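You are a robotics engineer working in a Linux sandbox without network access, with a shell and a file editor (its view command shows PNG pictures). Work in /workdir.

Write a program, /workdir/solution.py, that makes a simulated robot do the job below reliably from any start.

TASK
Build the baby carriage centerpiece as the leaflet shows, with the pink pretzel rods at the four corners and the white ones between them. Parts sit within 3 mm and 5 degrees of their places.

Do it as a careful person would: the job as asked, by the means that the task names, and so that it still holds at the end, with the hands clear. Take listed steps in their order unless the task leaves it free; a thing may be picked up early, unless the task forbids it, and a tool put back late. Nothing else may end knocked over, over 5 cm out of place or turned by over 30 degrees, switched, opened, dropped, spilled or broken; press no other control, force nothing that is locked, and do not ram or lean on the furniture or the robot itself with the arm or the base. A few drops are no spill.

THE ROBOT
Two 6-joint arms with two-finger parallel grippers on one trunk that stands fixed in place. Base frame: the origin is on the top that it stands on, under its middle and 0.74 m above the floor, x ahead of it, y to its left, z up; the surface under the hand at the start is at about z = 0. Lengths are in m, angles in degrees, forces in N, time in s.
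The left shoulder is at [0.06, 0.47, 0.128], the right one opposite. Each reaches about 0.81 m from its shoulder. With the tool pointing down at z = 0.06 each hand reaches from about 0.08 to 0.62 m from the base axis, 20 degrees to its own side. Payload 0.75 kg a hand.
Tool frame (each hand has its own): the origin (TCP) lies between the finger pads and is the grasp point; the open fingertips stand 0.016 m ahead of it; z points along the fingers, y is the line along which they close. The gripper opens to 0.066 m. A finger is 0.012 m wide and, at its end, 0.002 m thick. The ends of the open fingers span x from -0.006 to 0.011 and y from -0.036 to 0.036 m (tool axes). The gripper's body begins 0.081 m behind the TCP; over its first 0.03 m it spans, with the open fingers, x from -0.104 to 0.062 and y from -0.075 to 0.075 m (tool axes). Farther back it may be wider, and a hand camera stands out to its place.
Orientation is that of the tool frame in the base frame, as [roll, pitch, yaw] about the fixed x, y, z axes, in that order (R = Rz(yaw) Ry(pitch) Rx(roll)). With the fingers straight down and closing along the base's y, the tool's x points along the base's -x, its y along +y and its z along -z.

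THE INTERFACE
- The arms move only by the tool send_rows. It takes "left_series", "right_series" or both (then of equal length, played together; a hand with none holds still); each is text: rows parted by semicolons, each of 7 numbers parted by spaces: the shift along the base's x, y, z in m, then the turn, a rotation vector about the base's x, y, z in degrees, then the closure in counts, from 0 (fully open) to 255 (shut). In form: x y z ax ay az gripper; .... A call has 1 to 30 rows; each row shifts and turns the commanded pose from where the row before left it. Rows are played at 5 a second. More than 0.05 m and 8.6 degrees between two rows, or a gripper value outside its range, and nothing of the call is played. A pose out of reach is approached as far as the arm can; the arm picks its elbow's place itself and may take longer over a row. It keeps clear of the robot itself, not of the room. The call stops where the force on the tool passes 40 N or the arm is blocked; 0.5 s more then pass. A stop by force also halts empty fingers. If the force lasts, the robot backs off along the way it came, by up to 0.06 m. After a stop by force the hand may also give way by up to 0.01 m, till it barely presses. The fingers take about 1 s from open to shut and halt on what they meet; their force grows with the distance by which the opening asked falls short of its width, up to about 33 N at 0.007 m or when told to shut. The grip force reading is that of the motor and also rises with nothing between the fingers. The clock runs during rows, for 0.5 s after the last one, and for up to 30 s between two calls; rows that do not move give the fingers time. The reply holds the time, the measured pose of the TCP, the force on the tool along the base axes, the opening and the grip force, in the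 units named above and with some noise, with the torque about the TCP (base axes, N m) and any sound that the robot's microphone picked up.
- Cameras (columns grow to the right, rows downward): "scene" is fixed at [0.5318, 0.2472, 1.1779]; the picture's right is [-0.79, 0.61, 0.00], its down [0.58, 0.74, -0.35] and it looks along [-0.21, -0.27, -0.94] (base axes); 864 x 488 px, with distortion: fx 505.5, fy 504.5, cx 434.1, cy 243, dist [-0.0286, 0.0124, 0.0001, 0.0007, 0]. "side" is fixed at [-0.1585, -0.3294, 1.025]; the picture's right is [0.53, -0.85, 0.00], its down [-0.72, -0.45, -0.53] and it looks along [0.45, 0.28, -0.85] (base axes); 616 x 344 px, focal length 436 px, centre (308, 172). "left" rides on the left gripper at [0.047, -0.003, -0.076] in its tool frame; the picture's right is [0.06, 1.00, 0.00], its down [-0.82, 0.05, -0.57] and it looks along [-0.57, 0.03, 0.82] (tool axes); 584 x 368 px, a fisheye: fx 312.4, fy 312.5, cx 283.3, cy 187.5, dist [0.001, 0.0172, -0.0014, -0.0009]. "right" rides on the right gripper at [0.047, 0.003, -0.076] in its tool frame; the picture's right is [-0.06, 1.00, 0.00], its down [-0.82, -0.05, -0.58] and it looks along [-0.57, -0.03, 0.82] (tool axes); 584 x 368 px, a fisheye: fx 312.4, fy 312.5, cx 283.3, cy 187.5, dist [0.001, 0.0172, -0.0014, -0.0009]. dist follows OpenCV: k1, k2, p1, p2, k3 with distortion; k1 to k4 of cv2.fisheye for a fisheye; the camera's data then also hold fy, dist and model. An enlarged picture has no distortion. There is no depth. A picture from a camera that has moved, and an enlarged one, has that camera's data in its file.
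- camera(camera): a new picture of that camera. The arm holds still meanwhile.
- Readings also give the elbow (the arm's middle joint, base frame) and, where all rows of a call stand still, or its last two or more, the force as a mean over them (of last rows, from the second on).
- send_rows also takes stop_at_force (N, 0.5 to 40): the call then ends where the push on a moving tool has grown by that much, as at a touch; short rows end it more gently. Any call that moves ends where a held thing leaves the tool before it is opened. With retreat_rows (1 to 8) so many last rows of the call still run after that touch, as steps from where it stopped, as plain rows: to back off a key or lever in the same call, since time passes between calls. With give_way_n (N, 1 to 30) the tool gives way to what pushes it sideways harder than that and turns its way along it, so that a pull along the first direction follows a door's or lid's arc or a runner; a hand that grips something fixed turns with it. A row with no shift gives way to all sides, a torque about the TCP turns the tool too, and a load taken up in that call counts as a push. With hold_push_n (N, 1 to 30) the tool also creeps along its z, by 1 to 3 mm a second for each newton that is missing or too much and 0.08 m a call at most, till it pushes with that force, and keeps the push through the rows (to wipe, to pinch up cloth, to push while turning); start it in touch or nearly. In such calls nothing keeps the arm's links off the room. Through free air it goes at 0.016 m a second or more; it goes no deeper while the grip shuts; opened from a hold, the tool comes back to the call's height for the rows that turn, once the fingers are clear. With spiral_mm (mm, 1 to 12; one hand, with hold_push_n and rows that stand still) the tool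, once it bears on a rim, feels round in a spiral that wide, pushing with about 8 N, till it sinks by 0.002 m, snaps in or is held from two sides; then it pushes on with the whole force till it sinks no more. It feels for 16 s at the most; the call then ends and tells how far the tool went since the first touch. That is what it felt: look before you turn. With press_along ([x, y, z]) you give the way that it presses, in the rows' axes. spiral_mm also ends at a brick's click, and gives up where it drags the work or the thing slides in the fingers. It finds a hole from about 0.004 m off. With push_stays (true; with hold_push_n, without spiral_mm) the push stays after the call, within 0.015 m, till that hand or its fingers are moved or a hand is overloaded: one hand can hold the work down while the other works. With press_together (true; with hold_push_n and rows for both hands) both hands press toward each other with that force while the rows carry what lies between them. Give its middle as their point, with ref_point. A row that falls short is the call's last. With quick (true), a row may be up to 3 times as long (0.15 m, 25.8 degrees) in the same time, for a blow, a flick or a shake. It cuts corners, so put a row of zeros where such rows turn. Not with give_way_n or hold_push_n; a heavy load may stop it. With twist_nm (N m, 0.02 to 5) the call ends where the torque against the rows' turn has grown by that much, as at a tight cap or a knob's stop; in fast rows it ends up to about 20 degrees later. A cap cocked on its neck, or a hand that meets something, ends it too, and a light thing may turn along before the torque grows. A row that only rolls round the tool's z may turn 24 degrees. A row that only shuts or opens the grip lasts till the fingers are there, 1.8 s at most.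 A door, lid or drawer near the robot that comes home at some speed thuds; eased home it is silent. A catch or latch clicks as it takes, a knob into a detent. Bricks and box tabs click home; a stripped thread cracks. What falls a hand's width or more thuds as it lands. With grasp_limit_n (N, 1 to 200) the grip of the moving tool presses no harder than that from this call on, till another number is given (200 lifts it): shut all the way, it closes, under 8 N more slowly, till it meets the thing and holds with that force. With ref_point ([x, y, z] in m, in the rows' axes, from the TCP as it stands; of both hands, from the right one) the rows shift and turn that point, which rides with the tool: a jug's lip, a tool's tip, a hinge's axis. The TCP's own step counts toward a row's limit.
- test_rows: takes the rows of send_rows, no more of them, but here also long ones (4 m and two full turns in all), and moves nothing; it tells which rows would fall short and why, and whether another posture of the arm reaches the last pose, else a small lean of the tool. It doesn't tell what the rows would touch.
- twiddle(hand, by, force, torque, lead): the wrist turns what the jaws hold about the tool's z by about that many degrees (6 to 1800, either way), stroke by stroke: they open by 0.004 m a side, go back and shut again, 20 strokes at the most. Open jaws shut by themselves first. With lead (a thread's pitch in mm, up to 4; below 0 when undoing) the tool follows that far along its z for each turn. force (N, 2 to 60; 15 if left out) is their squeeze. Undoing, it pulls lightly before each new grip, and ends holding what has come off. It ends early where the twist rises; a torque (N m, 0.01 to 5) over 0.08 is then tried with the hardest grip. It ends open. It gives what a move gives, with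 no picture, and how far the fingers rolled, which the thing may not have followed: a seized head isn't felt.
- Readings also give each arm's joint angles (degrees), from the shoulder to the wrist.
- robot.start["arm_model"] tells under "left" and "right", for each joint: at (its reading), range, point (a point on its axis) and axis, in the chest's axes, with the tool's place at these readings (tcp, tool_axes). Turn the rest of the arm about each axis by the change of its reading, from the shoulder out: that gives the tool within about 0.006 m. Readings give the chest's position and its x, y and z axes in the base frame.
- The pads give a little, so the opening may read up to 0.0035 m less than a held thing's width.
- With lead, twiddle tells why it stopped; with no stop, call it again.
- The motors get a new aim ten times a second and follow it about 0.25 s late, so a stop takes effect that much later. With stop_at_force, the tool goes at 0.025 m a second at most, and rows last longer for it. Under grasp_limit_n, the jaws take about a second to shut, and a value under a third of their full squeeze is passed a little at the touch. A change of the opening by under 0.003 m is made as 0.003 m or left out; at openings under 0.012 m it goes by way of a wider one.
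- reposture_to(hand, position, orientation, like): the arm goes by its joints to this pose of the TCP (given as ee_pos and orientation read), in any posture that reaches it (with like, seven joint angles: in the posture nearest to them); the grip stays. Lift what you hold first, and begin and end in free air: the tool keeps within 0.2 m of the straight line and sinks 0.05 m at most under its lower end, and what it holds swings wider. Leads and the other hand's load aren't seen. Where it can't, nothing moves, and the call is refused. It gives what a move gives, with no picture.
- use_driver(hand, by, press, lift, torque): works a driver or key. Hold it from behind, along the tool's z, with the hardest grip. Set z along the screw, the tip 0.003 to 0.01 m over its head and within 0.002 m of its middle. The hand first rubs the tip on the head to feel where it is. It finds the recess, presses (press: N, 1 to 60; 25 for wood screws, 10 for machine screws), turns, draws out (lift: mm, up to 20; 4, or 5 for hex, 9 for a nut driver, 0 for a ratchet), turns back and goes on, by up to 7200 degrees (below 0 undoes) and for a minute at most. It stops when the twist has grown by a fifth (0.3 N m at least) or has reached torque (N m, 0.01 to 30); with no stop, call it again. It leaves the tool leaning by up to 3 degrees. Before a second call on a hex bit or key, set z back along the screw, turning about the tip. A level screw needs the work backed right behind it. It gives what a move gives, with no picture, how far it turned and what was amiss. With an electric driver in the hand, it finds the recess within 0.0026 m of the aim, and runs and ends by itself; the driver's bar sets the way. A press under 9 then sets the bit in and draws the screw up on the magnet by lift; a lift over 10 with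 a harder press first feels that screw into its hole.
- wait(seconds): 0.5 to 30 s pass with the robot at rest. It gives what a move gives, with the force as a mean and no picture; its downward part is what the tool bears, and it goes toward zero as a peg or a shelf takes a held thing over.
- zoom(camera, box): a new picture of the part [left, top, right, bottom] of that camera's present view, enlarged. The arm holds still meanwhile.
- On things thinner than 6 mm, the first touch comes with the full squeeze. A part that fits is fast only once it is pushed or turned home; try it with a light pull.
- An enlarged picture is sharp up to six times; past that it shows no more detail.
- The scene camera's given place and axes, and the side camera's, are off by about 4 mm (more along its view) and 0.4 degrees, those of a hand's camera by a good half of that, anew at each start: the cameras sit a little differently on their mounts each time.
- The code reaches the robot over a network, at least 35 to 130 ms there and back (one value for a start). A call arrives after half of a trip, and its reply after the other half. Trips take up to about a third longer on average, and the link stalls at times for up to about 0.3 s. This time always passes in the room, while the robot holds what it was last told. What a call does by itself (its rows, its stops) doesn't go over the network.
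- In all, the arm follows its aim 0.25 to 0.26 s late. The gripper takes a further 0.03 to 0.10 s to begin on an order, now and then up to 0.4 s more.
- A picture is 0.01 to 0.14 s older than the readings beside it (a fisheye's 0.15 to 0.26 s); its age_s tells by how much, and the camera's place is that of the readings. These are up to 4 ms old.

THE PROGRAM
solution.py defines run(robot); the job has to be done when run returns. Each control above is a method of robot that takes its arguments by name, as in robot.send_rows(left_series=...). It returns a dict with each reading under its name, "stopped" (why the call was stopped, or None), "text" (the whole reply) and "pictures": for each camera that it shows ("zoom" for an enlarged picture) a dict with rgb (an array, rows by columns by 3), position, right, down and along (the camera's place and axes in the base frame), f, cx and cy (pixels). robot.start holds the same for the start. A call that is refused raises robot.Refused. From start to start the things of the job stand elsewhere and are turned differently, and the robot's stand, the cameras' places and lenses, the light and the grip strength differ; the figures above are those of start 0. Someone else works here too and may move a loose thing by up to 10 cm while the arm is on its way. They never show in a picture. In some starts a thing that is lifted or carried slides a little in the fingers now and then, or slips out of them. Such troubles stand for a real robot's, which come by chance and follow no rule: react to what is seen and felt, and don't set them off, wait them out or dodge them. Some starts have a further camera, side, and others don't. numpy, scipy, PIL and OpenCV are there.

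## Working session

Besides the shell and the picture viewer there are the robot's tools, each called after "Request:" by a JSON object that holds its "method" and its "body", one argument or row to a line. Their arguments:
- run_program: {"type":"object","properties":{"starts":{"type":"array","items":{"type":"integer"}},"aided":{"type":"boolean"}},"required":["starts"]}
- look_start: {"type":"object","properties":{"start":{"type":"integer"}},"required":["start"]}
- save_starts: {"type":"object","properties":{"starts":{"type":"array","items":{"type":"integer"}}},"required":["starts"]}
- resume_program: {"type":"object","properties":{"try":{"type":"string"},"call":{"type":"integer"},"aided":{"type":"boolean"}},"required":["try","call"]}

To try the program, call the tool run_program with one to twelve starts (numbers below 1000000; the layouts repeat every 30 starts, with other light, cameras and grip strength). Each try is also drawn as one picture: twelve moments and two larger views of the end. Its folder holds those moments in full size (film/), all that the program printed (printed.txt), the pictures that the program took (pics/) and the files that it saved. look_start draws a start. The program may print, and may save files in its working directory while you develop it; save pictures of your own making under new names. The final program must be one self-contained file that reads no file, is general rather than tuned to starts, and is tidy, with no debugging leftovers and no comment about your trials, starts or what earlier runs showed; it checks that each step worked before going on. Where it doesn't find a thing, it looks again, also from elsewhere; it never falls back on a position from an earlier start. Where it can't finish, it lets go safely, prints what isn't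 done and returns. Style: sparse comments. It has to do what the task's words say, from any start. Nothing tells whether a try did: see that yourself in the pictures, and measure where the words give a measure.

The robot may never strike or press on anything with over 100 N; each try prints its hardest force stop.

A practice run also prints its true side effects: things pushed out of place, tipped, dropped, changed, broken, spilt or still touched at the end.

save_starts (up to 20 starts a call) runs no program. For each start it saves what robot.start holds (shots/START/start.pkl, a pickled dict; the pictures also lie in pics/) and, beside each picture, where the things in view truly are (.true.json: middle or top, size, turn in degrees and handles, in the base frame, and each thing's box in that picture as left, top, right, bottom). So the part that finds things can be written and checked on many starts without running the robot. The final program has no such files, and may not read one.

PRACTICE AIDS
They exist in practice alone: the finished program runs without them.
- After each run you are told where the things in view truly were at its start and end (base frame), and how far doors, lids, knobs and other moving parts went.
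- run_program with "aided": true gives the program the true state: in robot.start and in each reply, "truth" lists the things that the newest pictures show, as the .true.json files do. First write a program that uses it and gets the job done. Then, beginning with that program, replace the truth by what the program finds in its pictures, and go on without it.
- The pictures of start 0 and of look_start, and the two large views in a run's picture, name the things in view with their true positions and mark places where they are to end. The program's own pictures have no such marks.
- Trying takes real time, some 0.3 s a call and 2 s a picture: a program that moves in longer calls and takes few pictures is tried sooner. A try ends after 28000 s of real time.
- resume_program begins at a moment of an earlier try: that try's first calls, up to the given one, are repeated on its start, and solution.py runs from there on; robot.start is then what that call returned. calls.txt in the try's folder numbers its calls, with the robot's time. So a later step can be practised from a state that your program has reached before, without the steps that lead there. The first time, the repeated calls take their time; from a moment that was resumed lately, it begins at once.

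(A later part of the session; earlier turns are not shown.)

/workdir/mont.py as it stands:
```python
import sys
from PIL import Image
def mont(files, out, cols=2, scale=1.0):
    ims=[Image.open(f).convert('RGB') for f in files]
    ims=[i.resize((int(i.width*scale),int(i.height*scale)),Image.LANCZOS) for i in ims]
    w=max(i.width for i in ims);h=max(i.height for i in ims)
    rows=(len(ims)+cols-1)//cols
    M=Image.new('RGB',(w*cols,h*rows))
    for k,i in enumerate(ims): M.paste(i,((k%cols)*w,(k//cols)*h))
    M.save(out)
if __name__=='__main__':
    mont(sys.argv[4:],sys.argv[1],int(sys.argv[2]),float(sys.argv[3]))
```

```bash
cd /workdir && cat src/e_belief.py src/f_arm.py src/g_plan.py
```

```text
# ---------------------------------------------------------------- one Kalman filter over all poses

def adjoint(T):
    R = T[:3, :3]
    A = np.zeros((6, 6))
    A[:3, :3] = A[3:, 3:] = R
    A[:3, 3:] = np.cross(T[:3, 3], R.T).T
    return A


def moved_cov(cov, T):
    """A covariance given in the frame T, seen from the frame in which T is given."""
    return adjoint(T) @ cov @ adjoint(T).T


class Belief:
    def __init__(self):
        self.P, self.frames = np.zeros((0, 0)), []

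    def grow(self, frame, cov):
        self.P = block_diag(self.P, cov)
        self.frames.append(frame)
        return slice(len(self.P) - len(cov), len(self.P))

    def link(self, a, b):
        """How the state's errors move frame b relative to frame a, in b's axes."""
        return adjoint(inv(b.T)) @ (b.sensitivity() - (a.sensitivity() if a else 0))

    def doubt(self, a, b):
        H = self.link(a, b)
        return H @ self.P @ H.T

    def observe(self, a, b, info, pull):
        """Takes in a measurement of b relative to a, given in information form about the present estimate."""
        def between():
            return inv(a.T) @ b.T if a else b.T

        H = self.link(a, b)
        PH = self.P @ H.T
        S = H @ PH
        gain = np.linalg.inv(np.eye(6) + info @ S)
        goal = between() @ twist(S @ gain @ pull)
        step = PH @ gain @ pull
        for _ in range(3):
            for frame in self.frames:
                frame.correct(step[frame.at])
            step = PH @ np.linalg.solve(S + 1e-10 * np.eye(6), untwist(inv(between()) @ goal))
        self.P = self.P - PH @ gain @ info @ PH.T
        self.P = (self.P + self.P.T) / 2


class Frame:
    """A pose relative to a parent frame, with its share of the filter's state."""

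    def __init__(self, belief, parent, local, cov):
        self.belief, self.parent, self.local = belief, parent, local
        self.at = belief.grow(self, cov)

    @property
    def T(self):
        return self.parent.T @ self.local if self.parent else self.local

    def sensitivity(self):
        S = self.parent.sensitivity() if self.parent else np.zeros((6, len(self.belief.P)))
        S[:, self.at] = adjoint(self.T)
        return S

    def correct(self, step):
        self.local = self.local @ twist(step)

    def loosen(self, cov):
        self.belief.P[self.at, self.at] += cov

    def reset(self, parent, local, cov):
        self.parent, self.local = parent, local
        self.belief.P[self.at] = self.belief.P[:, self.at] = 0
        self.loosen(cov)

    def attach(self, parent):
        H, P = self.belief.link(parent, self), self.belief.P
        self.parent, self.local = parent, inv(parent.T) @ self.T if parent else self.T
        P[self.at] = H @ P
        P[:, self.at] = P @ H.T

    def rides_on(self, other):
        return self is other or bool(self.parent) and self.parent.rides_on(other)


class Thing(Frame):
    def __init__(self, belief, kind, parent, local, cov):
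        super().__init__(belief, parent, local, cov)
        self.kind = kind


# ---------------------------------------------------------------- the arms

def read_pose(reply, side):
    return pose(reply[side + '_ee_pos'], Rotation.from_euler('xyz', reply[side + '_orientation'], degrees=True).as_matrix())


def read_joints(reply, side):
    """Joint angles from the joint and the pose readings together, which is finer than either."""
    q = np.array(reply[side + '_joint angles'])[[0, 1, 3, 4, 5, 6]] * DEG * SPIN[side]
    T, F = read_pose(reply, side), fk(side, q)
    weight = np.r_[[1 / 5e-5] * 3, [1 / (0.05 * DEG)] * 9]
    miss = np.r_[T[:3, 3] - F[:3, 3], rotvec(T[:3, :3] @ F[:3, :3].T), np.zeros(6)]
    return q + np.linalg.lstsq(np.r_[jacobian(side, q), np.eye(6)] * weight[:, None], miss * weight, rcond=None)[0]


def loads(side, q):
    """Rough gravity torques on the joints, in N m."""
    frames = chain(side, q)
    places = np.array([f[:3, 3] for f in frames])
    axes = np.array([f[:3, k] for f, k in zip(frames, (2, 1, 1, 2, 1, 2))])
    masses = [(1, 8.0, 0.3 * places[1] + 0.7 * places[2]), (2, 7.0, (places[2] + places[4]) / 2),
              (4, 7.0, 0.55 * places[4] + 0.45 * places[6])]
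    return np.array([sum(w * axes[j] @ np.cross(c - places[j], -EZ) for last, w, c in masses if j <= last) for j in range(6)])


class Arm(Frame):
    """An arm. Its state is the offset of the true joint angles from those read; its frame is the true tool frame."""

    def __init__(self, robot, belief, side):
        self.robot, self.side, self.parent, self.belief = robot, side, None, belief
        self.at = belief.grow(self, np.diag((np.array([1, 1.5, 1.5, 2, 2.5, 2]) * DEG) ** 2))
        self.offset, self.q, self.held, self.closure = np.zeros(6), read_joints(robot.start, side), None, 0
        self.width = robot.start[side + '_gripper_width']
        self.mount = inv(fk(side, self.q)) @ View(robot.start['pictures'][side]).T
        self.camera = Frame(belief, self, self.mount, spread(1.5, 1.5, 3, 0.25, 0.25, 0.25))
        self.command = self.aim = None
        self.way, self.trim = np.zeros(6), np.zeros((2, 6))

    @property
    def joints(self):
        return self.q + self.offset

    @property
    def T(self):
        return fk(self.side, self.joints)

    def sensitivity(self):
        J = jacobian(self.side, self.joints)
        S = np.zeros((6, len(self.belief.P)))
        S[:, self.at] = np.r_[J[:3] + np.cross(self.T[:3, 3], J[3:].T).T, J[3:]]
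        return S

    def correct(self, step):
        self.offset = self.offset + step

    def note(self, q):
        travel = np.abs(q - self.q)
        self.loosen(np.diag((1.0 * DEG) ** 2 * (travel + 0.2 * travel.sum()) + (0.01 * DEG) ** 2))
        self.q = q

    def read(self, reply):
        self.note(read_joints(reply, self.side))
        self.width = reply[self.side + '_gripper_width']

    def lag(self, q):
        """How far each joint stays from its aim after moving down (row 0) and up (row 1)."""
        return np.zeros((2, 6)) + self.trim

    def resync(self):
        """Gives the arm an absolute aim; rows only ever add to it."""
        T = fk(self.side, self.q - self.lag(self.q).mean(0))
        angles = np.round(Rotation.from_matrix(T[:3, :3]).as_euler('xyz', degrees=True), 1)
        self.command = pose(np.round(T[:3, 3], 4), Rotation.from_euler('xyz', angles, degrees=True).as_matrix())
        like = np.insert(self.q * SPIN[self.side], 2, 0) / DEG
        self.read(self.robot.reposture_to(hand=self.side, position=self.command[:3, 3].tolist(), orientation=angles.tolist(),
                                          like=like.round(1).tolist()))
        self.aim = ik(self.side, self.command, self.q)

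    def rows_to(self, aim):
        goal, rows = fk(self.side, aim), []
        distance, angle = gap(self.command, goal)
        for left in range(int(max(distance / 0.048, angle / (8.3 * DEG))) + 1, 0, -1):
            T = blend(self.command, goal, 1 / left)
            step = np.round(T[:3, 3] - self.command[:3, 3], 4)
            spin = np.round(rotvec(T[:3, :3] @ self.command[:3, :3].T) / DEG, 1)
            self.command = pose(self.command[:3, 3] + step, rot(spin * DEG) @ self.command[:3, :3])
            rows.append(' '.join([f'{v:.4f}' for v in step] + [f'{v:.1f}' for v in spin] + [str(self.closure)]))
        self.aim = ik(self.side, self.command, aim)
        return rows

    def send(self, rows, **options):
        for i in range(0, len(rows), 30):
            reply = self.robot.send_rows(**{self.side + '_series': ';'.join(rows[i:i + 30])}, **options)
            self.read(reply)
            if reply['stopped']:
                return reply['stopped']

    def follow(self, path):
        rows = []
        for q in path:
            rows += self.rows_to(q - self.offset)
        return self.send(rows + self.rows_to(self.aim))

    def grip(self, width, **options):
        self.closure = int(np.clip(round(255 * (1 - width / OPEN)), 0, 255))
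        return self.send([f'0 0 0 0 0 0 {self.closure}'] * 2, **options)


# ---------------------------------------------------------------- planning

FURNITURE = mm(((-50, 50), (-50, 50), (0, 60)), ((-32, 32), (-32, 32), (0, 1100)), ((-600, 1200), (700, 900), (0, 1500)),
               ((-600, 1200), (-900, -660), (0, 350)), ((-50, 170), (360, 580), (0, 25)), ((-50, 170), (-580, -360), (0, 25)),
               ((-10, 130), (400, 540), (0, 170)), ((-10, 130), (-540, -400), (0, 170)))


def posture_cost(q):
    if q is None or (q < Q_LOW + 4 * DEG).any() or (q > Q_HIGH - 4 * DEG).any() or q[2] < 40 * DEG or q[4] < 15 * DEG:
        return np.inf
    d = q / DEG
    over = np.array([(56 - d[2]) / 10, (d[2] - 150) / 15, (30 - d[4]) / 12, (d[4] - 112) / 8, (abs(d[3]) - 70) / 60,
                     (abs(d[5]) - 150) / 20, (-45 - d[1]) / 30])
    return (np.maximum(over, 0) ** 2).sum()


def arm_balls(side, q, hand):
    """Balls over the whole arm; hand holds those that ride with the tool."""
    frames = chain(side, q)
    elbow, wrist = frames[2][:3, 3], frames[4][:3, 3]
    links = [np.r_[elbow + s * (wrist - elbow), 0.045] for s in (0, 0.2, 0.4, 0.6, 0.8)]
    return np.r_[np.c_[apply(frames[-1], hand[:, :3]), hand[:, 3]], links]


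def carried(kind, in_hand):
    return np.c_[apply(in_hand, kind.points), np.zeros(len(kind.points))]


class Room:
    """Obstacles: the table, boxes for furniture and things, balls for another arm."""

    def __init__(self, things, balls=None):
        parts = [(FURNITURE, np.eye(4))] + [(kind.boxes, T) for kind, T in things]
        self.R = np.concatenate([[T[:3, :3]] * len(boxes) for boxes, T in parts])
        self.centre = np.concatenate([apply(T, boxes.mean(2)) for boxes, T in parts])
        self.half = np.concatenate([np.ptp(boxes, axis=2) / 2 for boxes, _ in parts])
        self.extent = np.einsum('nij,nj->ni', np.abs(self.R), self.half)
        self.balls = balls

    def clearance(self, balls, enough=0.04, table=True):
        P, r = balls[:, :3], balls[:, 3]
        low, high = (P - r[:, None]).min(0) - enough, (P + r[:, None]).max(0) + enough
        least = min(enough, (P[:, 2] - r).min()) if table else enough
        near = ((self.centre + self.extent > low) & (self.centre - self.extent < high)).all(1)
        if near.any():
            d = np.abs((P - self.centre[near, None]) @ self.R[near]) - self.half[near, None]
            least = min(least, (np.sqrt((np.maximum(d, 0) ** 2).sum(2)) + np.minimum(d.max(2), 0) - r).min())
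        if self.balls is not None:
            least = min(least, (cdist(P, self.balls[:, :3]) - r[:, None] - self.balls[:, 3]).min())
        return least


def joint_line(side, a, b, step=0.02):
    """Postures from a (left out) to b, about one step of the hand apart."""
    sweep = np.abs(b - a) @ (0.45, 0.45, 0.35, 0.2, 0.2, 0.15)
    return [a + s * (b - a) for s in np.linspace(0, 1, int(sweep / step) + 2)[1:]]


def tool_line(side, q, goal, step=0.01):
    """Postures along the straight line to a tool pose, or None if it leaves the arm's reach."""
    start, path = fk(side, q), [q]
    distance, angle = gap(start, goal)
    for s in np.linspace(0, 1, int(max(distance, angle * 0.15) / step) + 2)[1:]:
        q = ik(side, blend(start, goal, s), path[-1])
        if q is None or (q < Q_LOW).any() or (q > Q_HIGH).any() or q[2] < 28 * DEG:
            return None
        path.append(q)
    return path[1:]


def route(side, start, goal, hand, room, margin=0.022):
    """Corners of a free path in joint space; near its ends it may be as tight as they are."""
    def free(q):
        return room.clearance(arm_balls(side, q, hand))

    ends = [(q, free(q) - 0.002) for q in (start, goal)]

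    def passable(a, b):
        line = joint_line(side, a, b, 0.015)
        for i in sorted(range(len(line)), key=lambda i: (i % 8 != 3, i % 2)):
            need = min([margin] + [least + 0.08 * np.abs(line[i] - q).max() for q, least in ends])
            if free(line[i]) < need:
                return False
        return True

    rng, paths = np.random.default_rng(0), [[]]
    for k in range(700):
        back, fold, pitch, swing = rng.uniform((0, -35, -25, -25), (50, 30, 25, 25)) * DEG * rng.uniform(0.15, 1)
        lift = np.array([swing * (k % 3 == 0), -back, fold, 0, back - fold + pitch * (k % 4 == 0), 0])
        shares = [(rng.uniform(),), (0, 1), np.sort(rng.uniform(size=2)), (0, 0.5, 1)][k % 7 % 4]
        vias = [start + s * (goal - start) + lift * (1.5 if s == 0.5 else 1) for s in shares]
        for q in vias:
            q[4] = np.clip(q[4], 20 * DEG, 120 * DEG)
        if all(posture_cost(q) < np.inf for q in vias):
            paths.append(vias)
    paths.sort(key=lambda vias: np.linalg.norm(np.diff([start, *vias, goal], axis=0) * (1, 1, 1, 0.4, 0.4, 0.2), axis=1).sum())
    for vias in paths:
        corners = [start, *vias, goal]
        if all(free(q) > margin for q in vias) and all(passable(a, b) for a, b in zip(corners, corners[1:])):
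            return corners
    return None


def viewpoints(side, mount, focus, distances, heights=(20, 35, 50, 65, 80)):
    """Postures, with their costs, from which the hand camera has the focus in the free part of its picture."""
    sight = unit((-0.3, 0, 1))
    base = tool_pose(mount[:3, 3], sight, EY)
    for distance in distances:
        for height in np.array(heights) * DEG:
            for bearing in np.arange(0, 360, 15) * DEG:
                out = np.r_[np.cos(height) * np.array([np.cos(bearing), np.sin(bearing)]), np.sin(height)]
                eye = tool_pose(focus + distance * out, -out, np.cross(EZ, out))
                for roll in np.array([0, 180, 60, -60, 120, -120]) * DEG:
                    q = ik(side, eye @ turn(EZ, roll) @ inv(base))
                    if posture_cost(q) < 3:
                        yield posture_cost(q), q, eye[:3, 3]
```

```bash
cd /workdir && cat src/h_world.py tmp/x_cal.py; cat rv.py
```

```text
# ---------------------------------------------------------------- looking

ON_TABLE = spread(8, 8, 0.1, 0.03, 0.03, 5)
PARKED = np.array([[-15, -55, 118, 0, 105, 0], [60, -50, 115, 0, 105, 0], [20, -20, 70, 0, 100, 0]]) * DEG


def trace(*words):
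    pass


class World:
    """The robot, the things around it and what is known of their poses."""

    def __init__(self, robot):
        self.robot, self.belief, self.things, self.templates = robot, Belief(), [], {}
        self.arms = {side: Arm(robot, self.belief, side) for side in SHOULDER}
        self.cameras = {side: arm.camera for side, arm in self.arms.items()}
        self.lenses = {name: View(pic) for name, pic in robot.start['pictures'].items()}
        self.fixed = [name for name in ('scene', 'side') if name in self.lenses]
        for name in self.fixed:
            self.cameras[name] = Frame(self.belief, None, self.lenses[name].T, spread(4, 4, 7, 0.4, 0.4, 0.4))

    def other(self, arm):
        return next(a for a in self.arms.values() if a is not arm)

    def add(self, kind, parent, local, cov):
        self.things.append(Thing(self.belief, kind, parent, local, cov))
        return self.things[-1]

    def all_of(self, *kinds):
        return [t for t in self.things if t.kind in kinds]

    def masks(self, arm, q=None):
        frames = chain(arm.side, arm.joints if q is None else q)
        links = Shape()
        for a, b, r in ((1, 2, 0.06), (2, 4, 0.042)):
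            links.tube(frames[a][:3, 3], frames[b][:3, 3], r, ROBOT, weight=0)
        return [(hand_mask(arm.width), frames[-1]), (links, np.eye(4))]

    def scenery(self, but=()):
        return ([(t.kind.shape, t.T) for t in self.things if t not in but]
                + [m for arm in self.arms.values() for m in self.masks(arm)])

    def hand(self, arm, width=None):
        balls = hand_balls(arm.width if width is None else width)
        return np.r_[balls, carried(arm.held.kind, arm.held.local)] if arm.held else balls

    def room(self, arm, but=(), alone=False):
        other = self.other(arm)
        balls = arm_balls(other.side, other.joints, self.hand(other)) + (0, 0, 0, 0.02)
        return Room([(t.kind, t.T) for t in self.things if t not in but and t is not arm.held], None if alone else balls)

    def travel(self, arm, goal):
        corners = route(arm.side, arm.joints, goal, self.hand(arm), self.room(arm))
        if corners is None:
            raise Failed(f'no free way for the {arm.side} arm')
        step = 0.04 if arm.held else 0.055
        arm.follow([q for a, b in zip(corners, corners[1:]) for q in joint_line(arm.side, a, b, step)])

    def park(self, arm, choice=0):
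        goal = PARKED[choice] * np.r_[-np.sign(SHOULDER[arm.side][1]), np.ones(5)]
        if np.abs(arm.joints - goal).max() > 6 * DEG:
            self.travel(arm, goal)

    def picture(self, name, points=None, margin=0.0):
        """A whole picture, or one enlarged to the given points."""
        lens = self.lenses[name]
        lens.T = self.cameras[name].T
        if points is None:
            view = View(self.robot.camera(camera=name)['pictures'][name])
        else:
            uv = np.clip(lens.pixels(points), 0, lens.size)
            middle = (uv.min(0) + uv.max(0)) / 2
            size = np.ptp(uv, axis=0) + 2 * margin * lens.f / np.linalg.norm(points.mean(0) - lens.T[:3, 3])
            shape = np.ones(2) if name in self.arms else lens.size / lens.size[0]
            size = shape * np.clip((size / shape).max(), lens.size[0] / 6, (lens.size / shape).min())
            corner = np.clip(middle - size / 2, 0, lens.size - size)
            view = View(self.robot.zoom(camera=name, box=np.r_[corner, corner + size].astype(int).tolist())['pictures']['zoom'])
        if name in self.arms:
            arm = self.arms[name]
            arm.note(ik(name, view.T @ inv(arm.mount), arm.q))
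        view.name, view.T = name, self.cameras[name].T
        return view

    def fit(self, view, thing, extra=0.0, with_load=False):
        """The best fit of a thing near where it is believed to be; extra is a covariance to search in addition."""
        camera = self.cameras[view.name]
        view.T, T = camera.T, thing.T
        load = [t for t in self.things if t is not thing and t.rides_on(thing)] if with_load else []
        shape, others = thing.kind.shape, self.scenery([thing] + load)
        if load:
            shape = Shape().add(shape)
            for t in load:
                shape.add(t.kind.shape, inv(T) @ t.T, 0.6)
        cov = 2 * self.belief.doubt(camera, thing) + spread(0.15, 0.15, 0.15, 0.1, 0.1, 0.1) + extra
        e = Edges(shape, T, view, others, step=12)
        if len(e.P) < 4:
            return None
        blur = np.percentile(np.sqrt(np.einsum('ij,jk,ik->i', e.J, cov, e.J)), 85) * 2
        metres = np.median(e.depth) / view.f
        starts = [T] + (shift_search(shape, T, view, min(blur * 1.2, 150), others, 3) if blur > 12 else [])
        reach = min(blur, max(12, blur * 0.4)) * metres
        best = max((Fit(shape, start, [view], cov, others, reach, T) for start in starts), key=lambda f: f.support * f.count ** 0.2)
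        trace('fit', view, thing, best, shape, others, blur)
        return best if best.count >= 10 else None

    def see(self, view, thing, least=0.4, extra=None, with_load=False):
        """Fits a thing and takes the result in; None if it is hardly in view, else whether it was there."""
        fit = self.fit(view, thing, 0.0 if extra is None else extra, with_load)
        if fit is None:
            return None
        if fit.support >= least:
            if extra is not None:
                thing.loosen(extra)
            self.belief.observe(self.cameras[view.name], thing, fit.info, fit.pull)
        return fit.support >= least

    def calibrate_mount(self, arm):
        view = self.lenses[arm.side]
        view.T = arm.camera.T
        shape, cov = finger_outline(arm.width), 2 * self.belief.doubt(arm.camera, arm)
        fit = max((Fit(shape, T, [view], cov, (), 3 * MM, arm.T) for T in shift_search(shape, arm.T, view, 24, (), 4)),
                  key=lambda f: f.support)
        if fit.support > 0.4:
            self.belief.observe(arm.camera, arm, fit.info, fit.pull)

    def whole(self, kind):
        """A thing's shape with all that stands on it."""
        shape = Shape().add(kind.shape)
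        known = self.all_of(kind) if kind in (CHASSIS, *STOCK) else []
        for base in known:
            for t in self.things:
                if t is not base and t.rides_on(base):
                    shape.add(t.kind.shape, inv(base.T) @ t.T)
        for part, T in () if known else STOCK.get(kind, ()):
            shape.add(part.shape, T)
        return shape

    def locate(self, kind, ground, but=()):
        """Searches for a kind of thing on the table and checks the likely places in enlarged pictures."""
        shape, name, likely = self.whole(kind), ground.view.name, []
        for rest in kind.rests:
            template = Template(Shape().add(shape, rest))
            likely += [(score, T, rest) for score, T in ground.search(template, 8)]
        taken = [t for t in self.things if t not in but and not t.parent and t.kind is not LEAFLET]
        room = Room([(t.kind, t.T) for t in taken])
        likely = [c for c in sorted(likely, key=lambda c: -c[0])
                  if room.clearance(np.r_[apply(c[1] @ c[2], kind.middle) * (1, 1, 0) + (0, 0, 0.012), 0][None], table=False) > 0]
        others, best = self.scenery(but), (0.0, None)
        for _ in range(4):
            if not likely or best[0] > 0.6:
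                break
            T = likely[0][1] @ likely[0][2]
            view = self.picture(name, apply(T, shape.corners()), 0.025)
            here = [c for c in likely if np.linalg.norm(apply(c[1] @ c[2], kind.middle) - apply(T, kind.middle)) < 0.04]
            likely = [c for c in likely if not any(c is h for h in here)]
            for _, T, rest in here[:4]:
                cov = moved_cov(spread(4, 4, 5, 0.6, 0.6, 4), inv(rest))
                fit = Fit(shape, T @ rest, [view], cov, others, 5 * MM)
                fit = Fit(shape, fit.T, [view], cov, others, 2.5 * MM)
                trace('locate', view, kind, fit, shape, others, 0)
                if fit.count > 25 and fit.support > best[0]:
                    best = fit.support, (fit, rest, view)
        return best

    def settle_on_table(self, thing, fit, rest, view):
        level = fit.T @ inv(rest)
        thing.reset(None, fit.T, np.eye(6) * 0.02 ** 2)
        self.see(view, thing, 0.2, with_load=True)
        level = thing.T @ inv(rest)
        miss = untwist(inv(thing.T) @ flat(level[0, 3], level[1, 3], yaw_of(level)) @ rest)
        loose = 0.1 if thing.kind in (CHASSIS, DECK, HOOD, *STOCK) else 1.0
        info = np.linalg.inv(moved_cov(spread(1e3, 1e3, loose, loose, loose, 1e3), inv(rest)))
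        self.belief.observe(None, thing, info, info @ miss)

    def survey(self):
        missing = [CHASSIS, PANEL_RACK, ROD_RACK, DECK, LEAFLET, HOOD, HANDLE]
        for choice in range(len(PARKED)):
            for arm in self.arms.values():
                self.park(arm, choice)
            for name in self.fixed:
                ground = Ground(self.picture(name), (0, -0.62), (0.78, 0.55))
                for kind in list(missing):
                    support, found = self.locate(kind, ground)
                    trace('survey', name, kind.name, round(support, 2))
                    if support > 0.5:
                        thing = self.add(kind, None, found[0].T, ON_TABLE)
                        for part, T in STOCK.get(kind, ()):
                            self.add(part, thing, T, spread(0.6, 0.6, 0.3, 2, 2, 1))
                        self.settle_on_table(thing, *found)
                        missing.remove(kind)
                if not missing:
                    return
        raise Failed('not found: ' + ', '.join(kind.name for kind in missing))
def main(robot):
    w = World(robot); rng = np.random.default_rng(1)
    for arm in w.arms.values():
        w.calibrate_mount(arm); arm.resync()
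    w.survey()
    for side, kinds in (('right', [DECK, ROD_RACK, CHASSIS, HOOD, HANDLE, ROD_RACK, CHASSIS] * 3), ('left', [CHASSIS, PANEL_RACK] * 9)):
        arm = w.arms[side]
        for kind in kinds:
            thing = w.all_of(kind)[0]; room = w.room(arm); shape = w.whole(kind)
            focus = apply(thing.T, shape.bounds[0])
            c = list(viewpoints(side, arm.mount, focus, [rng.uniform(0.2, 0.32)])); rng.shuffle(c)
            for cost, q, eye in c:
                if room.clearance(arm_balls(side, q, w.hand(arm))) < 0.039 or abs(q[3]) > 1.6: continue
                t, _, _ = cast_all([(x.kind.shape, x.T) for x in w.things if not x.rides_on(thing)], eye, unit(focus - eye)[None])
                if t[0] < np.linalg.norm(focus - eye): continue
                try: w.travel(arm, q); break
                except Failed: pass
            else:
                continue
            v = w.picture(side); out = []
            big = sorted([t for t in w.things if not t.parent and t.kind in (CHASSIS, DECK, ROD_RACK, PANEL_RACK)], key=lambda t: np.linalg.norm(t.T[:3, 3] - focus))
            for t in big[:3]:
                out.append(w.see(v, t, with_load=True))
            v = w.picture(side, apply(thing.T, shape.corners()), 0.01)
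            out.append(w.see(v, thing, with_load=True))
            trace('cal', side, kind.name, out, arm.offset / DEG)
            for k in range(2):
                arm.follow([arm.aim + arm.offset + rng.choice([-1, 1], 6) * np.array([0.9, 2.6, 1.8, 1.5, 1.5, 1.5]) * DEG * (np.array([1, -1, 1, 1, 1, 1]) ** 0)])
        w.park(arm)
"""./py rv.py RUN n1 n2 ... [s=scale c=cols]: overlays of the fits made on those pictures"""
from dev import *
KINDS={k.name:k for k in globals().values() if isinstance(k,Kind)}
def load(run): return pickle.load(open(f'runs/{run}/log.pkl','rb'))
def picn(run,L,n):
    fs=sorted((f for f in glob.glob(f'runs/{run}/pics/*.png') if not os.path.basename(f).startswith('000')),key=lambda f:int(os.path.basename(f).split('_')[0]))
    ns=[e[1] for e in L if e[0]=='call' and e[2] in('camera','zoom')]
    return lv(fs[len(fs)-len(ns)+ns.index(n)])
def overlay(run,L,n,size=584,raw=False):
    v=picn(run,L,n);fs=[e[2] for e in L if e[0] in('fit','locate') and e[1]==n];sc=size/v.size[0]
    im=cv2.resize(v.rgb[:,:,::-1].copy(),None,fx=sc,fy=sc,interpolation=cv2.INTER_AREA if sc<1 else cv2.INTER_CUBIC);txt=f'{n}'
    for k,f in enumerate(fs):
        v.T=f['camT'];col=[(255,0,0),(0,200,0),(0,0,255),(255,0,255),(0,255,255)][k%5]
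        txt+=f" {f['kind'][:7]} {f['support']:.2f}/{f['count']}"
        if raw: continue
        oth=[(KINDS[nm].shape,T.astype(float)) for j,(nm,T) in enumerate(f['things']) if j!=f['idx']]+[(hand_mask(a[2]),fk(s,a[0]+a[1])) for s,a in f['arms'].items()]
        for p in Edges(KINDS[f['kind']].shape,f['T'],v,oth,step=5/sc).uv: cv2.circle(im,tuple(int(x) for x in((p+.5)*sc-.5)*16),14,col,-1,cv2.LINE_AA,4)
    cv2.putText(im,txt,(3,14),0,.45,(0,0,0),3);cv2.putText(im,txt,(3,14),0,.45,(0,255,255),1)
    return im
def tile(ims,cols,path='tmp/a.png'):
    h=max(i.shape[0] for i in ims);w=max(i.shape[1] for i in ims);rows=[]
    for r in range(0,len(ims),cols):
        h=max(i.shape[0] for i in ims[r:r+cols]);row=np.zeros((h,w*min(cols,len(ims)),3),np.uint8)
        for k,i in enumerate(ims[r:r+cols]): row[:i.shape[0],k*w:k*w+i.shape[1]]=i
        rows.append(row)
    cv2.imwrite(path,np.vstack(rows))
if __name__=='__main__':
    if os.path.exists('tmp/a.png'): os.remove('tmp/a.png')
    o=dict(a.split('=') for a in sys.argv[1:] if '=' in a);ims=[]
    for a in sys.argv[1:]:
        if 'start' in a: run=a;L=load(run)
        elif '=' not in a: ims.append(overlay(run,L,int(a),int(o.get('s',500)),'raw' in o))
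    tile(ims,int(o.get('c',3)))
```

View /workdir/start0/pics/000_scene.png

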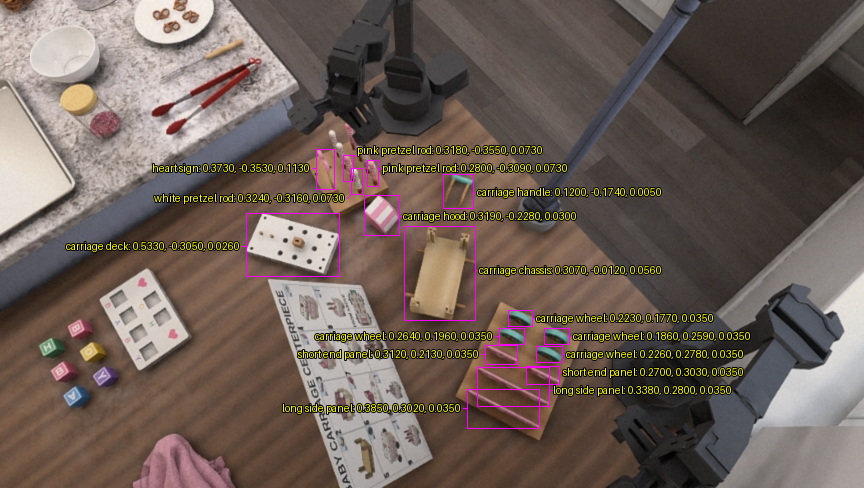

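```bash
cd /workdir && cat dev.py calib.py tmp/shapes.py; ls runs runs/007_start1 tmp; nproc; free -g
```

```text
import sys, json, glob, pickle, os
sys.path.insert(0,'/workdir')
import plt
from PIL import Image
def load_src(files=None):
    fs=sorted(glob.glob('/workdir/src/*.py')) if files is None else [glob.glob(f'/workdir/src/{f}_*.py')[0] for f in files]
    g={}
    for f in fs: exec(compile(open(f).read(),f,'exec'),g)
    return g
globals().update({k:v for k,v in load_src().items() if not k.startswith('__')})
np.set_printoptions(precision=2,suppress=True,linewidth=220)
def lv(path):
    path=path.replace('.png','')
    d=json.load(open(path+'.json'));d['rgb']=np.array(Image.open(path+'.png').convert('RGB'))
    return View(d)
def pic(run,n): return lv(glob.glob(f'/workdir/runs/{run}/pics/{n:03d}_*.png')[0])
def draw(view,things,scale=1.0,others=(),step=4,crop=None):
    im=cv2.resize(view.rgb[:,:,::-1].copy(),None,fx=scale,fy=scale,interpolation=cv2.INTER_CUBIC)
    for k,(sh,T) in enumerate(things):
        if not (sh.lines or sh.outlines): continue
        e=Edges(sh,T,view,[t for j,t in enumerate(things) if j!=k]+list(others),step=step/scale)
        for p in e.uv: cv2.circle(im,tuple(int(v) for v in ((p+0.5)*scale-0.5)*16),14,[(255,0,0),(0,200,0),(0,0,255),(255,0,255),(0,255,255)][k%5],-1,cv2.LINE_AA,4)
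    if crop: im=im[int(crop[1]*scale):int(crop[3]*scale),int(crop[0]*scale):int(crop[2]*scale)]
    return im
def back(view,uv,z=None,plane=None):
    xy=(np.atleast_2d(uv)-view.centre)/view.focal
    D=np.c_[xy,np.ones(len(xy))]@view.T[:3,:3].T;o=view.T[:3,3]
    n,d=(EZ,z) if plane is None else plane
    return o+D*((d-o@n)/(D@n))[:,None]
def rectify(view,T,x,y,res):
    X,Y=np.meshgrid(np.arange(x[0],x[1],res),np.arange(y[1],y[0],-res))
    uv=view.pixels(apply(T,np.c_[X.ravel(),Y.ravel(),np.zeros(X.size)])).reshape(X.shape+(2,)).astype(np.float32)
    return cv2.remap(view.rgb[:,:,::-1].copy(),uv,None,cv2.INTER_CUBIC)
def grid(im,x,y,res,step=0.01):
    im=im.copy();ov=im.copy()
    for v in np.arange(np.ceil(x[0]/step),x[1]/step):
        u=int(round((v*step-x[0])/res));cv2.line(ov,(u,0),(u,im.shape[0]),(255,0,0));cv2.putText(im,f'{v*step*1000:.0f}',(u+1,10),0,0.33,(0,255,255))
    for v in np.arange(np.ceil(y[0]/step),y[1]/step):
        u=int(round((y[1]-v*step)/res));cv2.line(ov,(0,u),(im.shape[1],u),(255,0,0));cv2.putText(im,f'{v*step*1000:.0f}',(0,u-1),0,0.33,(0,255,255))
    return cv2.addWeighted(im,0.75,ov,0.25,0)
def show(T): return f'[{T[0,3]*1000:.1f} {T[1,3]*1000:.1f} {T[2,3]*1000:.1f}] rpy {Rotation.from_matrix(T[:3,:3]).as_euler("xyz",degrees=True)}'
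from dev import *
def all_lines(shape,eye):
    lines=[(a,b) for a,b,w in shape.lines]
    for a,b,r0,r1,w in shape.outlines:
        L=np.linalg.norm(b-a);k=(b-a)/L;z=(eye-a)@k;out=eye-a-z*k
        c=np.clip((r0+(r1-r0)/L*z)/max(np.linalg.norm(out),1e-9),-.999,.999)
        for s in(1,-1):
            n=c*unit(out)+s*np.sqrt(1-c*c)*np.cross(k,unit(out));lines.append((a+r0*n,b+r1*n))
    return np.array([l[0] for l in lines]),np.array([l[1] for l in lines])
def bundle(make,par,free,groups,iters=(4,3,2,1.5,1.2,1.0),sig=1.0,verbose=True):
    """groups: list of dict(T, views, others, cov). par in mm."""
    par=dict(par);p0=dict(par);nf=len(free)
    for px in iters:
        sh=make(par);shp=[make({**par,k:par[k]+0.05}) for k in free]
        N=nf+6*len(groups);H=np.zeros((N,N));b=np.zeros(N);tot=0;hit=0
        for gi,g in enumerate(groups):
            sl=slice(nf+6*gi,nf+6*gi+6)
            H[sl,sl]+=np.linalg.inv(g.get('cov',spread(10,10,10,5,5,5)))
            for v in g['views']:
                e=Edges(sh,g['T'],v,g.get('others',()),step=3)
                if len(e.P)<4: continue
                eye=apply(inv(g['T']),v.T[:3,3]);A,B=all_lines(sh,eye)
                d=B-A;fr=np.clip(((e.P[:,None]-A)*d).sum(2)/((d*d).sum(1)+1e-15),0,1)
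                dist=np.linalg.norm(A+fr[...,None]*d-e.P[:,None],axis=2)+1e-4*(1-np.abs(e.along@unit(d).T));i=dist.argmin(1);fr=fr[np.arange(len(i)),i][:,None]
                Js=np.zeros((len(i),N))
                for k,s2 in enumerate(shp):
                    A2,B2=all_lines(s2,eye);Js[:,k]=(((A2-A)[i]*(1-fr)+(B2-B)[i]*fr)*e.J[:,:3]).sum(1)/0.05
                Js[:,sl]=e.J
                o,m=e.peaks(px*2.5,1.0);vote=m*np.exp(-.5*(o/px)**2);t=vote.sum(1);w=t/(t+.25)
                r=(vote*o).sum(1)/(t+1e-9)
                H+=Js.T@(Js*w[:,None]);b+=Js.T@(w*r);tot+=len(w);hit+=w.sum()/0.8
        H[:nf,:nf]+=np.eye(nf)/sig**2;b[:nf]-=np.array([par[k]-p0[k] for k in free])/sig**2
        x=np.linalg.solve(H,b)
        for k,n in enumerate(free): par[n]+=x[k]
        for gi,g in enumerate(groups): g['T']=g['T']@twist(x[nf+6*gi:nf+6*gi+6])
    sd=np.sqrt(np.diag(np.linalg.inv(H)))
    if verbose: print(f'support {hit/tot:.2f}',' '.join(f'{n}={par[n]:.2f}({sd[k]:.2f})' for k,n in enumerate(free)))
    return par
def acquire(sh,T,views,reach=40,others=(),cov=spread(6,6,6,4,4,4),count=4,r=4*MM):
    best=None
    for T1 in shift_search(sh,T,views[0],reach,others,count):
        f=Fit(sh,T1,views[:1],cov,others,reach=r)
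        if len(views)>1: f=Fit(sh,f.T,views,cov,others,reach=1.5*MM)
        if best is None or f.support>best.support: best=f
    return best
def m(*a): return np.array(a,float)*MM
from calib import *
DK=dict(L=100,W=52,H=24,cx=89,cy=42,cr=4,hy=20,hx=89,hr=3.9,r0=-18,r1=20,r2=58,ry=34,rr=6.5,p0=-80,p1=-52,pr=3.5,ph=10,pc=1,bx=20,bl=11,bw=9,bh=52,sl=4.7,sw=2.7)
def deck(p):
    g=type('g',(),{k:v*MM for k,v in p.items()});s=Shape()
    s.box((-g.L,g.L),(-g.W,g.W),(0,g.H),WHITE)
    for y in(1,-1):
        for x in(1,-1): s.hole((x*g.cx,y*g.cy,g.H),EZ,g.cr)
        s.hole((g.hx,y*g.hy,g.H),EZ,g.hr)
    for x in(g.r0,g.r1,g.r2):
        for y in(1,0,-1):
            if y or x!=g.r1: s.hole((x,y*g.ry,g.H),EZ,g.rr)
    for x in(g.p0,g.p1):
        s.tube((x,0,g.H),(x,0,g.H+g.ph-g.pc),g.pr,DOWEL,rings=(1,1)).tube((x,0,g.H+g.ph-g.pc),(x,0,g.H+g.ph),g.pr,DOWEL,rings=(0,1),r_end=g.pr-g.pc)
    s.box((g.bx-g.bl,g.bx+g.bl),(-g.bw,g.bw),(g.H,g.bh),DOWEL)
    s.box((g.bx-g.sl,g.bx+g.sl),(-g.sw,g.sw),(g.bh-1e-4,g.bh+2e-5),DARK)
    return s
CH=dict(L=95,W=48,F=48,F0=42,bl=85,bw=38,px=77,py=30,T=102,sy=39,sw=2.5,sd=82,ex=86,ew=2.5,ed=35,gx=89,gy=42,gr=3.5,gc=1,top=112,ax=56,az=30,ar=4,ay=72,ac=1,cr=8,cy=49)
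def chassis(p):
    g=type('g',(),{k:v*MM for k,v in p.items()});s=Shape()
    s.box((-g.L,g.L),(-g.W,g.W),(g.F0,g.F),WOOD).box((-g.bl,g.bl),(-g.bw,g.bw),(0,g.F0),WOOD)
    for a in(1,-1):
        for b in(1,-1):
            z=(g.F,g.T);B=lambda x,y:s.box((a*x[0],a*x[1]),(b*y[0],b*y[1]),z,WOOD,weight=0)
            y0,y1,x0,x1=g.sy-g.sw,g.sy+g.sw,g.ex-g.ew,g.ex+g.ew
            B((g.px,g.L),(y1,g.W));B((g.sd,g.L),(y0,y1));B((g.px,g.L),(g.ed,y0));B((g.px,x0),(g.py,g.ed));B((x1,g.L),(g.py,g.ed))
            o=np.array([(g.px,g.py),(x0,g.py),(x0,g.ed),(x1,g.ed),(x1,g.py),(g.L,g.py),(g.L,g.W),(g.px,g.W),(g.px,y1),(g.sd,y1),(g.sd,y0),(g.px,y0)])*(a,b)
            for u,v in zip(o,np.roll(o,-1,0)):
                s.lines+=[(np.r_[u,g.T],np.r_[v,g.T],1),(np.r_[u,g.F],np.r_[u,g.T],1)]
            s.tube((a*g.gx,b*g.gy,g.T),(a*g.gx,b*g.gy,g.top-g.gc),g.gr,DOWEL).tube((a*g.gx,b*g.gy,g.top-g.gc),(a*g.gx,b*g.gy,g.top),g.gr,DOWEL,rings=(0,1),r_end=g.gr-g.gc)
            P=lambda y:(a*g.ax,b*y,g.az)
            s.tube(P(g.bw),P(g.cy),g.cr,DOWEL).tube(P(g.cy),P(g.ay-g.ac),g.ar,DOWEL,rings=(0,1)).tube(P(g.ay-g.ac),P(g.ay),g.ar,DOWEL,rings=(0,1),r_end=g.ar-g.ac)
    return s
G=lambda p:type('g',(),{k:v*MM for k,v in p.items()})
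WH=dict(R=27.5,W=6,c=0.8,ri=22,rh=9.5,wh=6,ro=5.3)
def wheel(p):
    g=G(p);s=Shape()
    s.tube((0,-g.W+g.c,0),(0,g.W-g.c,0),g.R,TEAL,rings=(0.5,0.5))
    for k in(1,-1):
        s.tube((0,k*(g.W-g.c),0),(0,k*g.W,0),g.R,TEAL,rings=(0,1),r_end=g.R-g.c)
        s.tube((0,k*(g.W-1e-4),0),(0,k*(g.W+1e-5),0),g.ri,COATING,rings=(0,1))
        s.tube((0,k*(g.wh-2e-3),0),(0,k*(g.wh+1e-4),0),g.rh,DOWEL,rings=(0,1))
        s.hole((0,k*(g.wh+1e-4),0),EY,g.ro)
    return s
PR=dict(x0=-100,x1=100,y0=-193,y1=46,H=20,wx=45,wy0=-128,wy1=-173,wz=35,sx=50,sy=-78,ly=26,top=62,t=2,sl=34.5,ll=81.5,**WH)
def prack(p):
    g=G(p);s=Shape().box((g.x0,g.x1),(g.y0,g.y1),(0,g.H),BOARD);w=wheel(p)
    for k in(1,-1):
        for y in(g.wy0,g.wy1): s.add(w,shift(k*g.wx,y,g.wz))
        s.box((k*g.sx-g.sl,k*g.sx+g.sl),(g.sy-g.t,g.sy+g.t),(0.008,g.top),PINK)
        s.box((-g.ll,g.ll),(k*g.ly-g.t,k*g.ly+g.t),(0.008,g.top),PINK)
    return s
RD=dict(rr=7.3,rb=6,zc=40,L=130)
def rod(p,paint=COATING):
    g=G(p);s=Shape().tube((0,0,0),(0,0,g.zc),g.rb,CRUST,rings=(1,0)).tube((0,0,g.zc),(0,0,g.L-g.rr),g.rr,COATING,rings=(1,0))
    a=np.linspace(0,1.45,5)
    for u,v in zip(a,a[1:]):
        s.tube((0,0,g.L-g.rr+g.rr*np.sin(u)),(0,0,g.L-g.rr+g.rr*np.sin(v)),g.rr*np.cos(u),paint,rings=(0,0.5),r_end=g.rr*np.cos(v))
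    return s
RR=dict(x0=-56,x1=113,y0=-120,y1=30,H=30,bl=10.5,bw=8.5,bh=52,rx=-30,rp=40,ry0=-54.5,ry1=-98.5,hx=68,hy0=22,hy1=-18,hr=3.8,**RD)
def rrack(p,rods=True):
    g=G(p);s=Shape().box((g.x0,g.x1),(g.y0,g.y1),(0,g.H),BOARD).box((-g.bl,g.bl),(-g.bw,g.bw),(g.H,g.bh),DOWEL)
    for y in(g.hy0,g.hy1): s.hole((g.hx,y,g.H),EZ,g.hr)
    r=rod(p)
    for i in range(4):
        for y in(g.ry0,g.ry1): s.add(r,shift(g.rx+i*g.rp,y,0.008))
    return s
HD=dict(R=60,xc=30,zc=0,W=29,t=4,Ri=59.5,ft=6,th=3,hx=14,hr=4.3)
def hood(p,n=5,m=10):
    g=G(p);s=Shape();Txz=turn(EX,np.pi/2)
    arc=lambda r,a:np.c_[g.xc-r*np.sin(a),g.zc+r*np.cos(a)]
    for k in(1,-1):
        s.prism(np.r_[[(g.xc,0)],arc(g.R,np.linspace(0,np.pi/2,m+1))],k*g.W-(k>0)*g.t,k*g.W+(k<0)*g.t,PINK,Txz,creases=False)
    a=np.linspace(0,np.pi/2,n+1)
    for i in range(n):
        s.prism(np.r_[arc(g.Ri,a[i:i+2]),arc(g.Ri-g.th,a[i:i+2][::-1])],-g.W+g.t,g.W-g.t,PINK if i%2 else WHITE,Txz)
    s.box((g.xc-g.R+0.004,g.xc),(-g.W+g.t,g.W-g.t),(0,g.ft),PINK)
    return s
HA=dict(gr=7.5,gl=27,ly=20,lr=3.3,z1=44,gx=23,gz=70.5,c=1)
def handle(p):
    g=G(p);s=Shape().tube((g.gx,-g.gl,g.gz),(g.gx,g.gl,g.gz),g.gr,TEAL)
    for k in(1,-1):
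        y=k*g.ly
        s.tube((0,y,0),(0,y,g.c),g.lr-g.c,DOWEL,rings=(1,0),r_end=g.lr).tube((0,y,g.c),(0,y,g.z1),g.lr,DOWEL,rings=(0,0)).tube((0,y,g.z1),(g.gx,y,g.gz),g.lr,DOWEL,rings=(0,0))
    return s
runs:
002_start0
003_start0
004_start0
004_start1
004_start2
005_start0
006_start0
007_start1
007_start13
007_start6

runs/007_start1:
calls.txt
film
film.png
log.pkl
pics
printed.txt
solution.py

tmp:
a.png
b.png
c.png
devhead.py
exp.py
exphead.py
fake.py
fr.py
fr2.py
g1.py
g2.py
g3.py
g4.py
hy.py
hy0.py
kin.py
lay.py
m1.py
m2.py
m3.py
o1.txt
o2.txt
rrT.pkl
shapes.py
t_search.py
x_cal.py
2
               total        used        free      shared  buff/cache   available
Mem:               3           0           3           0           0           3
Swap:              0           0           0
```

```bash
cd /workdir && cat tmp/fake.py tmp/fr2.py | head -80; sed -n 1,25p tmp/t_search.py; ls shots | tr '\n' ' '; ls runs/005_start0/pics | grep png | tr '\n' ' ' | cut -c1-900
```

```text
from dev import *
import time
class Fake:
    class Refused(Exception): pass
    def __init__(s,n): s.start=pickle.load(open(f'shots/{n}/start.pkl','rb'))
w=World(Fake(0))
for a in w.arms.values():
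    w.calibrate_mount(a);print(show(inv(a.mount)@a.camera.local))
    print(show(fk(a.side,PARKED[0])));t=time.time();print(route(a.side,a.joints,PARKED[0],w.hand(a),w.room(a)) is not None,time.time()-t)
    t=time.time();print(len(list(viewpoints(a.side,a.mount,np.array([.3,0,.05]),[.25]))),time.time()-t, loads(a.side,a.q))
from rv import *
for s in(1,13):
    L=load(f'007_start{s}');C={e[1]:e for e in L if e[0]=='call'};k=0
    for e in L:
        if e[0]=='arm' and e[2]=='right' and e[5] is not None:
            err=(e[4]-e[5])/DEG;t=C[e[1]][4]['text'].split('clock')[0];n=len(C[e[1]][3].get('right_series','').split(';'))
            if (np.abs(err)>np.array([.7,4.5,2.5,1,1,1])).any() or (t.strip() and k<3): k+=1;print(s,e[1],n,e[4]/DEG,err,repr(t[:170]))
L=load('007_start13');C={e[1]:e for e in L if e[0]=='call'}
for e in [e for e in L if e[0]=='arm' and e[2]=='right' and e[5] is not None][10:28]: print(e[1],len(C[e[1]][3].get('right_series','').split(';')),(e[4]-e[3])/DEG,(e[4]-e[5])/DEG)
from dev import *
import time
def truth(s):
    out={}
    for f in glob.glob(f'shots/{s}/pics/*.true.json'):
        for t in json.load(open(f))['things']: out[t['name'],tuple(t['centre'])]=t
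    th=list(out.values());g=lambda n:[t for t in th if n in t['name']];R={}
    for n,k in(('chassis',CHASSIS),('deck',DECK),('hood',HOOD),('sign',ROD_RACK),('handle',HANDLE)):
        if g(n): t=g(n)[0];R[k]=flat(*t['centre'][:2],t['yaw']*DEG)
    l=g('long')
    if len(l)==2: R[PANEL_RACK]=flat(*np.mean([t['centre'][:2] for t in l],0),l[0]['yaw']*DEG)
    return R
def full(k,rest=0):
    s=Shape().add(k.shape,k.rests[rest])
    for p,T in STOCK.get(k,()): s.add(p.shape,T)
    return s
if __name__=='__main__':
  kinds=[CHASSIS,DECK,PANEL_RACK,ROD_RACK,HOOD,HANDLE,LEAFLET];TP={k:Template(full(k)) for k in kinds}
  print({k.name:(len(t.edges),len(t.spots)) for k,t in TP.items()})
  for s in range(int(sys.argv[1]),int(sys.argv[2])):
    st=pickle.load(open(f'shots/{s}/start.pkl','rb'));v=View(st['pictures']['scene']);tr=truth(s);g=Ground(v,(0,-.62),(.75,.55));t0=time.time();o=[]
    for k in kinds:
        r=g.search(TP[k],6)
        if k not in tr: o.append(f'{k.name[:5]} ?{r[0][0]:.2f}/{r[1][0]:.2f} {r[0][1][0,3]:.2f},{r[0][1][1,3]:.2f},{yaw_of(r[0][1])/DEG:.0f}');continue
        c=full(k).bounds[0]*(k is HANDLE)
0 1 10 11 12 13 14 15 16 17 18 19 2 3 4 5 6 7 8 9 000_left.png 000_right.png 000_scene.png 000_side.png 184_left.png 185_zoom.png 186_zoom.png 189_left.png 190_zoom.png 191_zoom.png 195_left.png 196_zoom.png 197_zoom.png 200_left.png 201_zoom.png 202_zoom.png 207_left.png 208_zoom.png 209_zoom.png 212_left.png 213_zoom.png 214_zoom.png 218_left.png 219_zoom.png 220_zoom.png 224_right.png 225_zoom.png 226_zoom.png 230_right.png 231_zoom.png 232_zoom.png 236_right.png 237_zoom.png 238_zoom.png 242_right.png 243_zoom.png 244_zoom.png 248_right.png 249_zoom.png 250_zoom.png 255_right.png 256_zoom.png 257_zoom.png 259_right.png 261_right.png 263_right.png 
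```

```bash
cd /workdir && rm -f tmp/a.png; ./py mont.py tmp/a.png 3 0.8 runs/005_start0/pics/{225,226,231,232,237,238,243,244,249}_zoom.png
```

```text
(no output)
```

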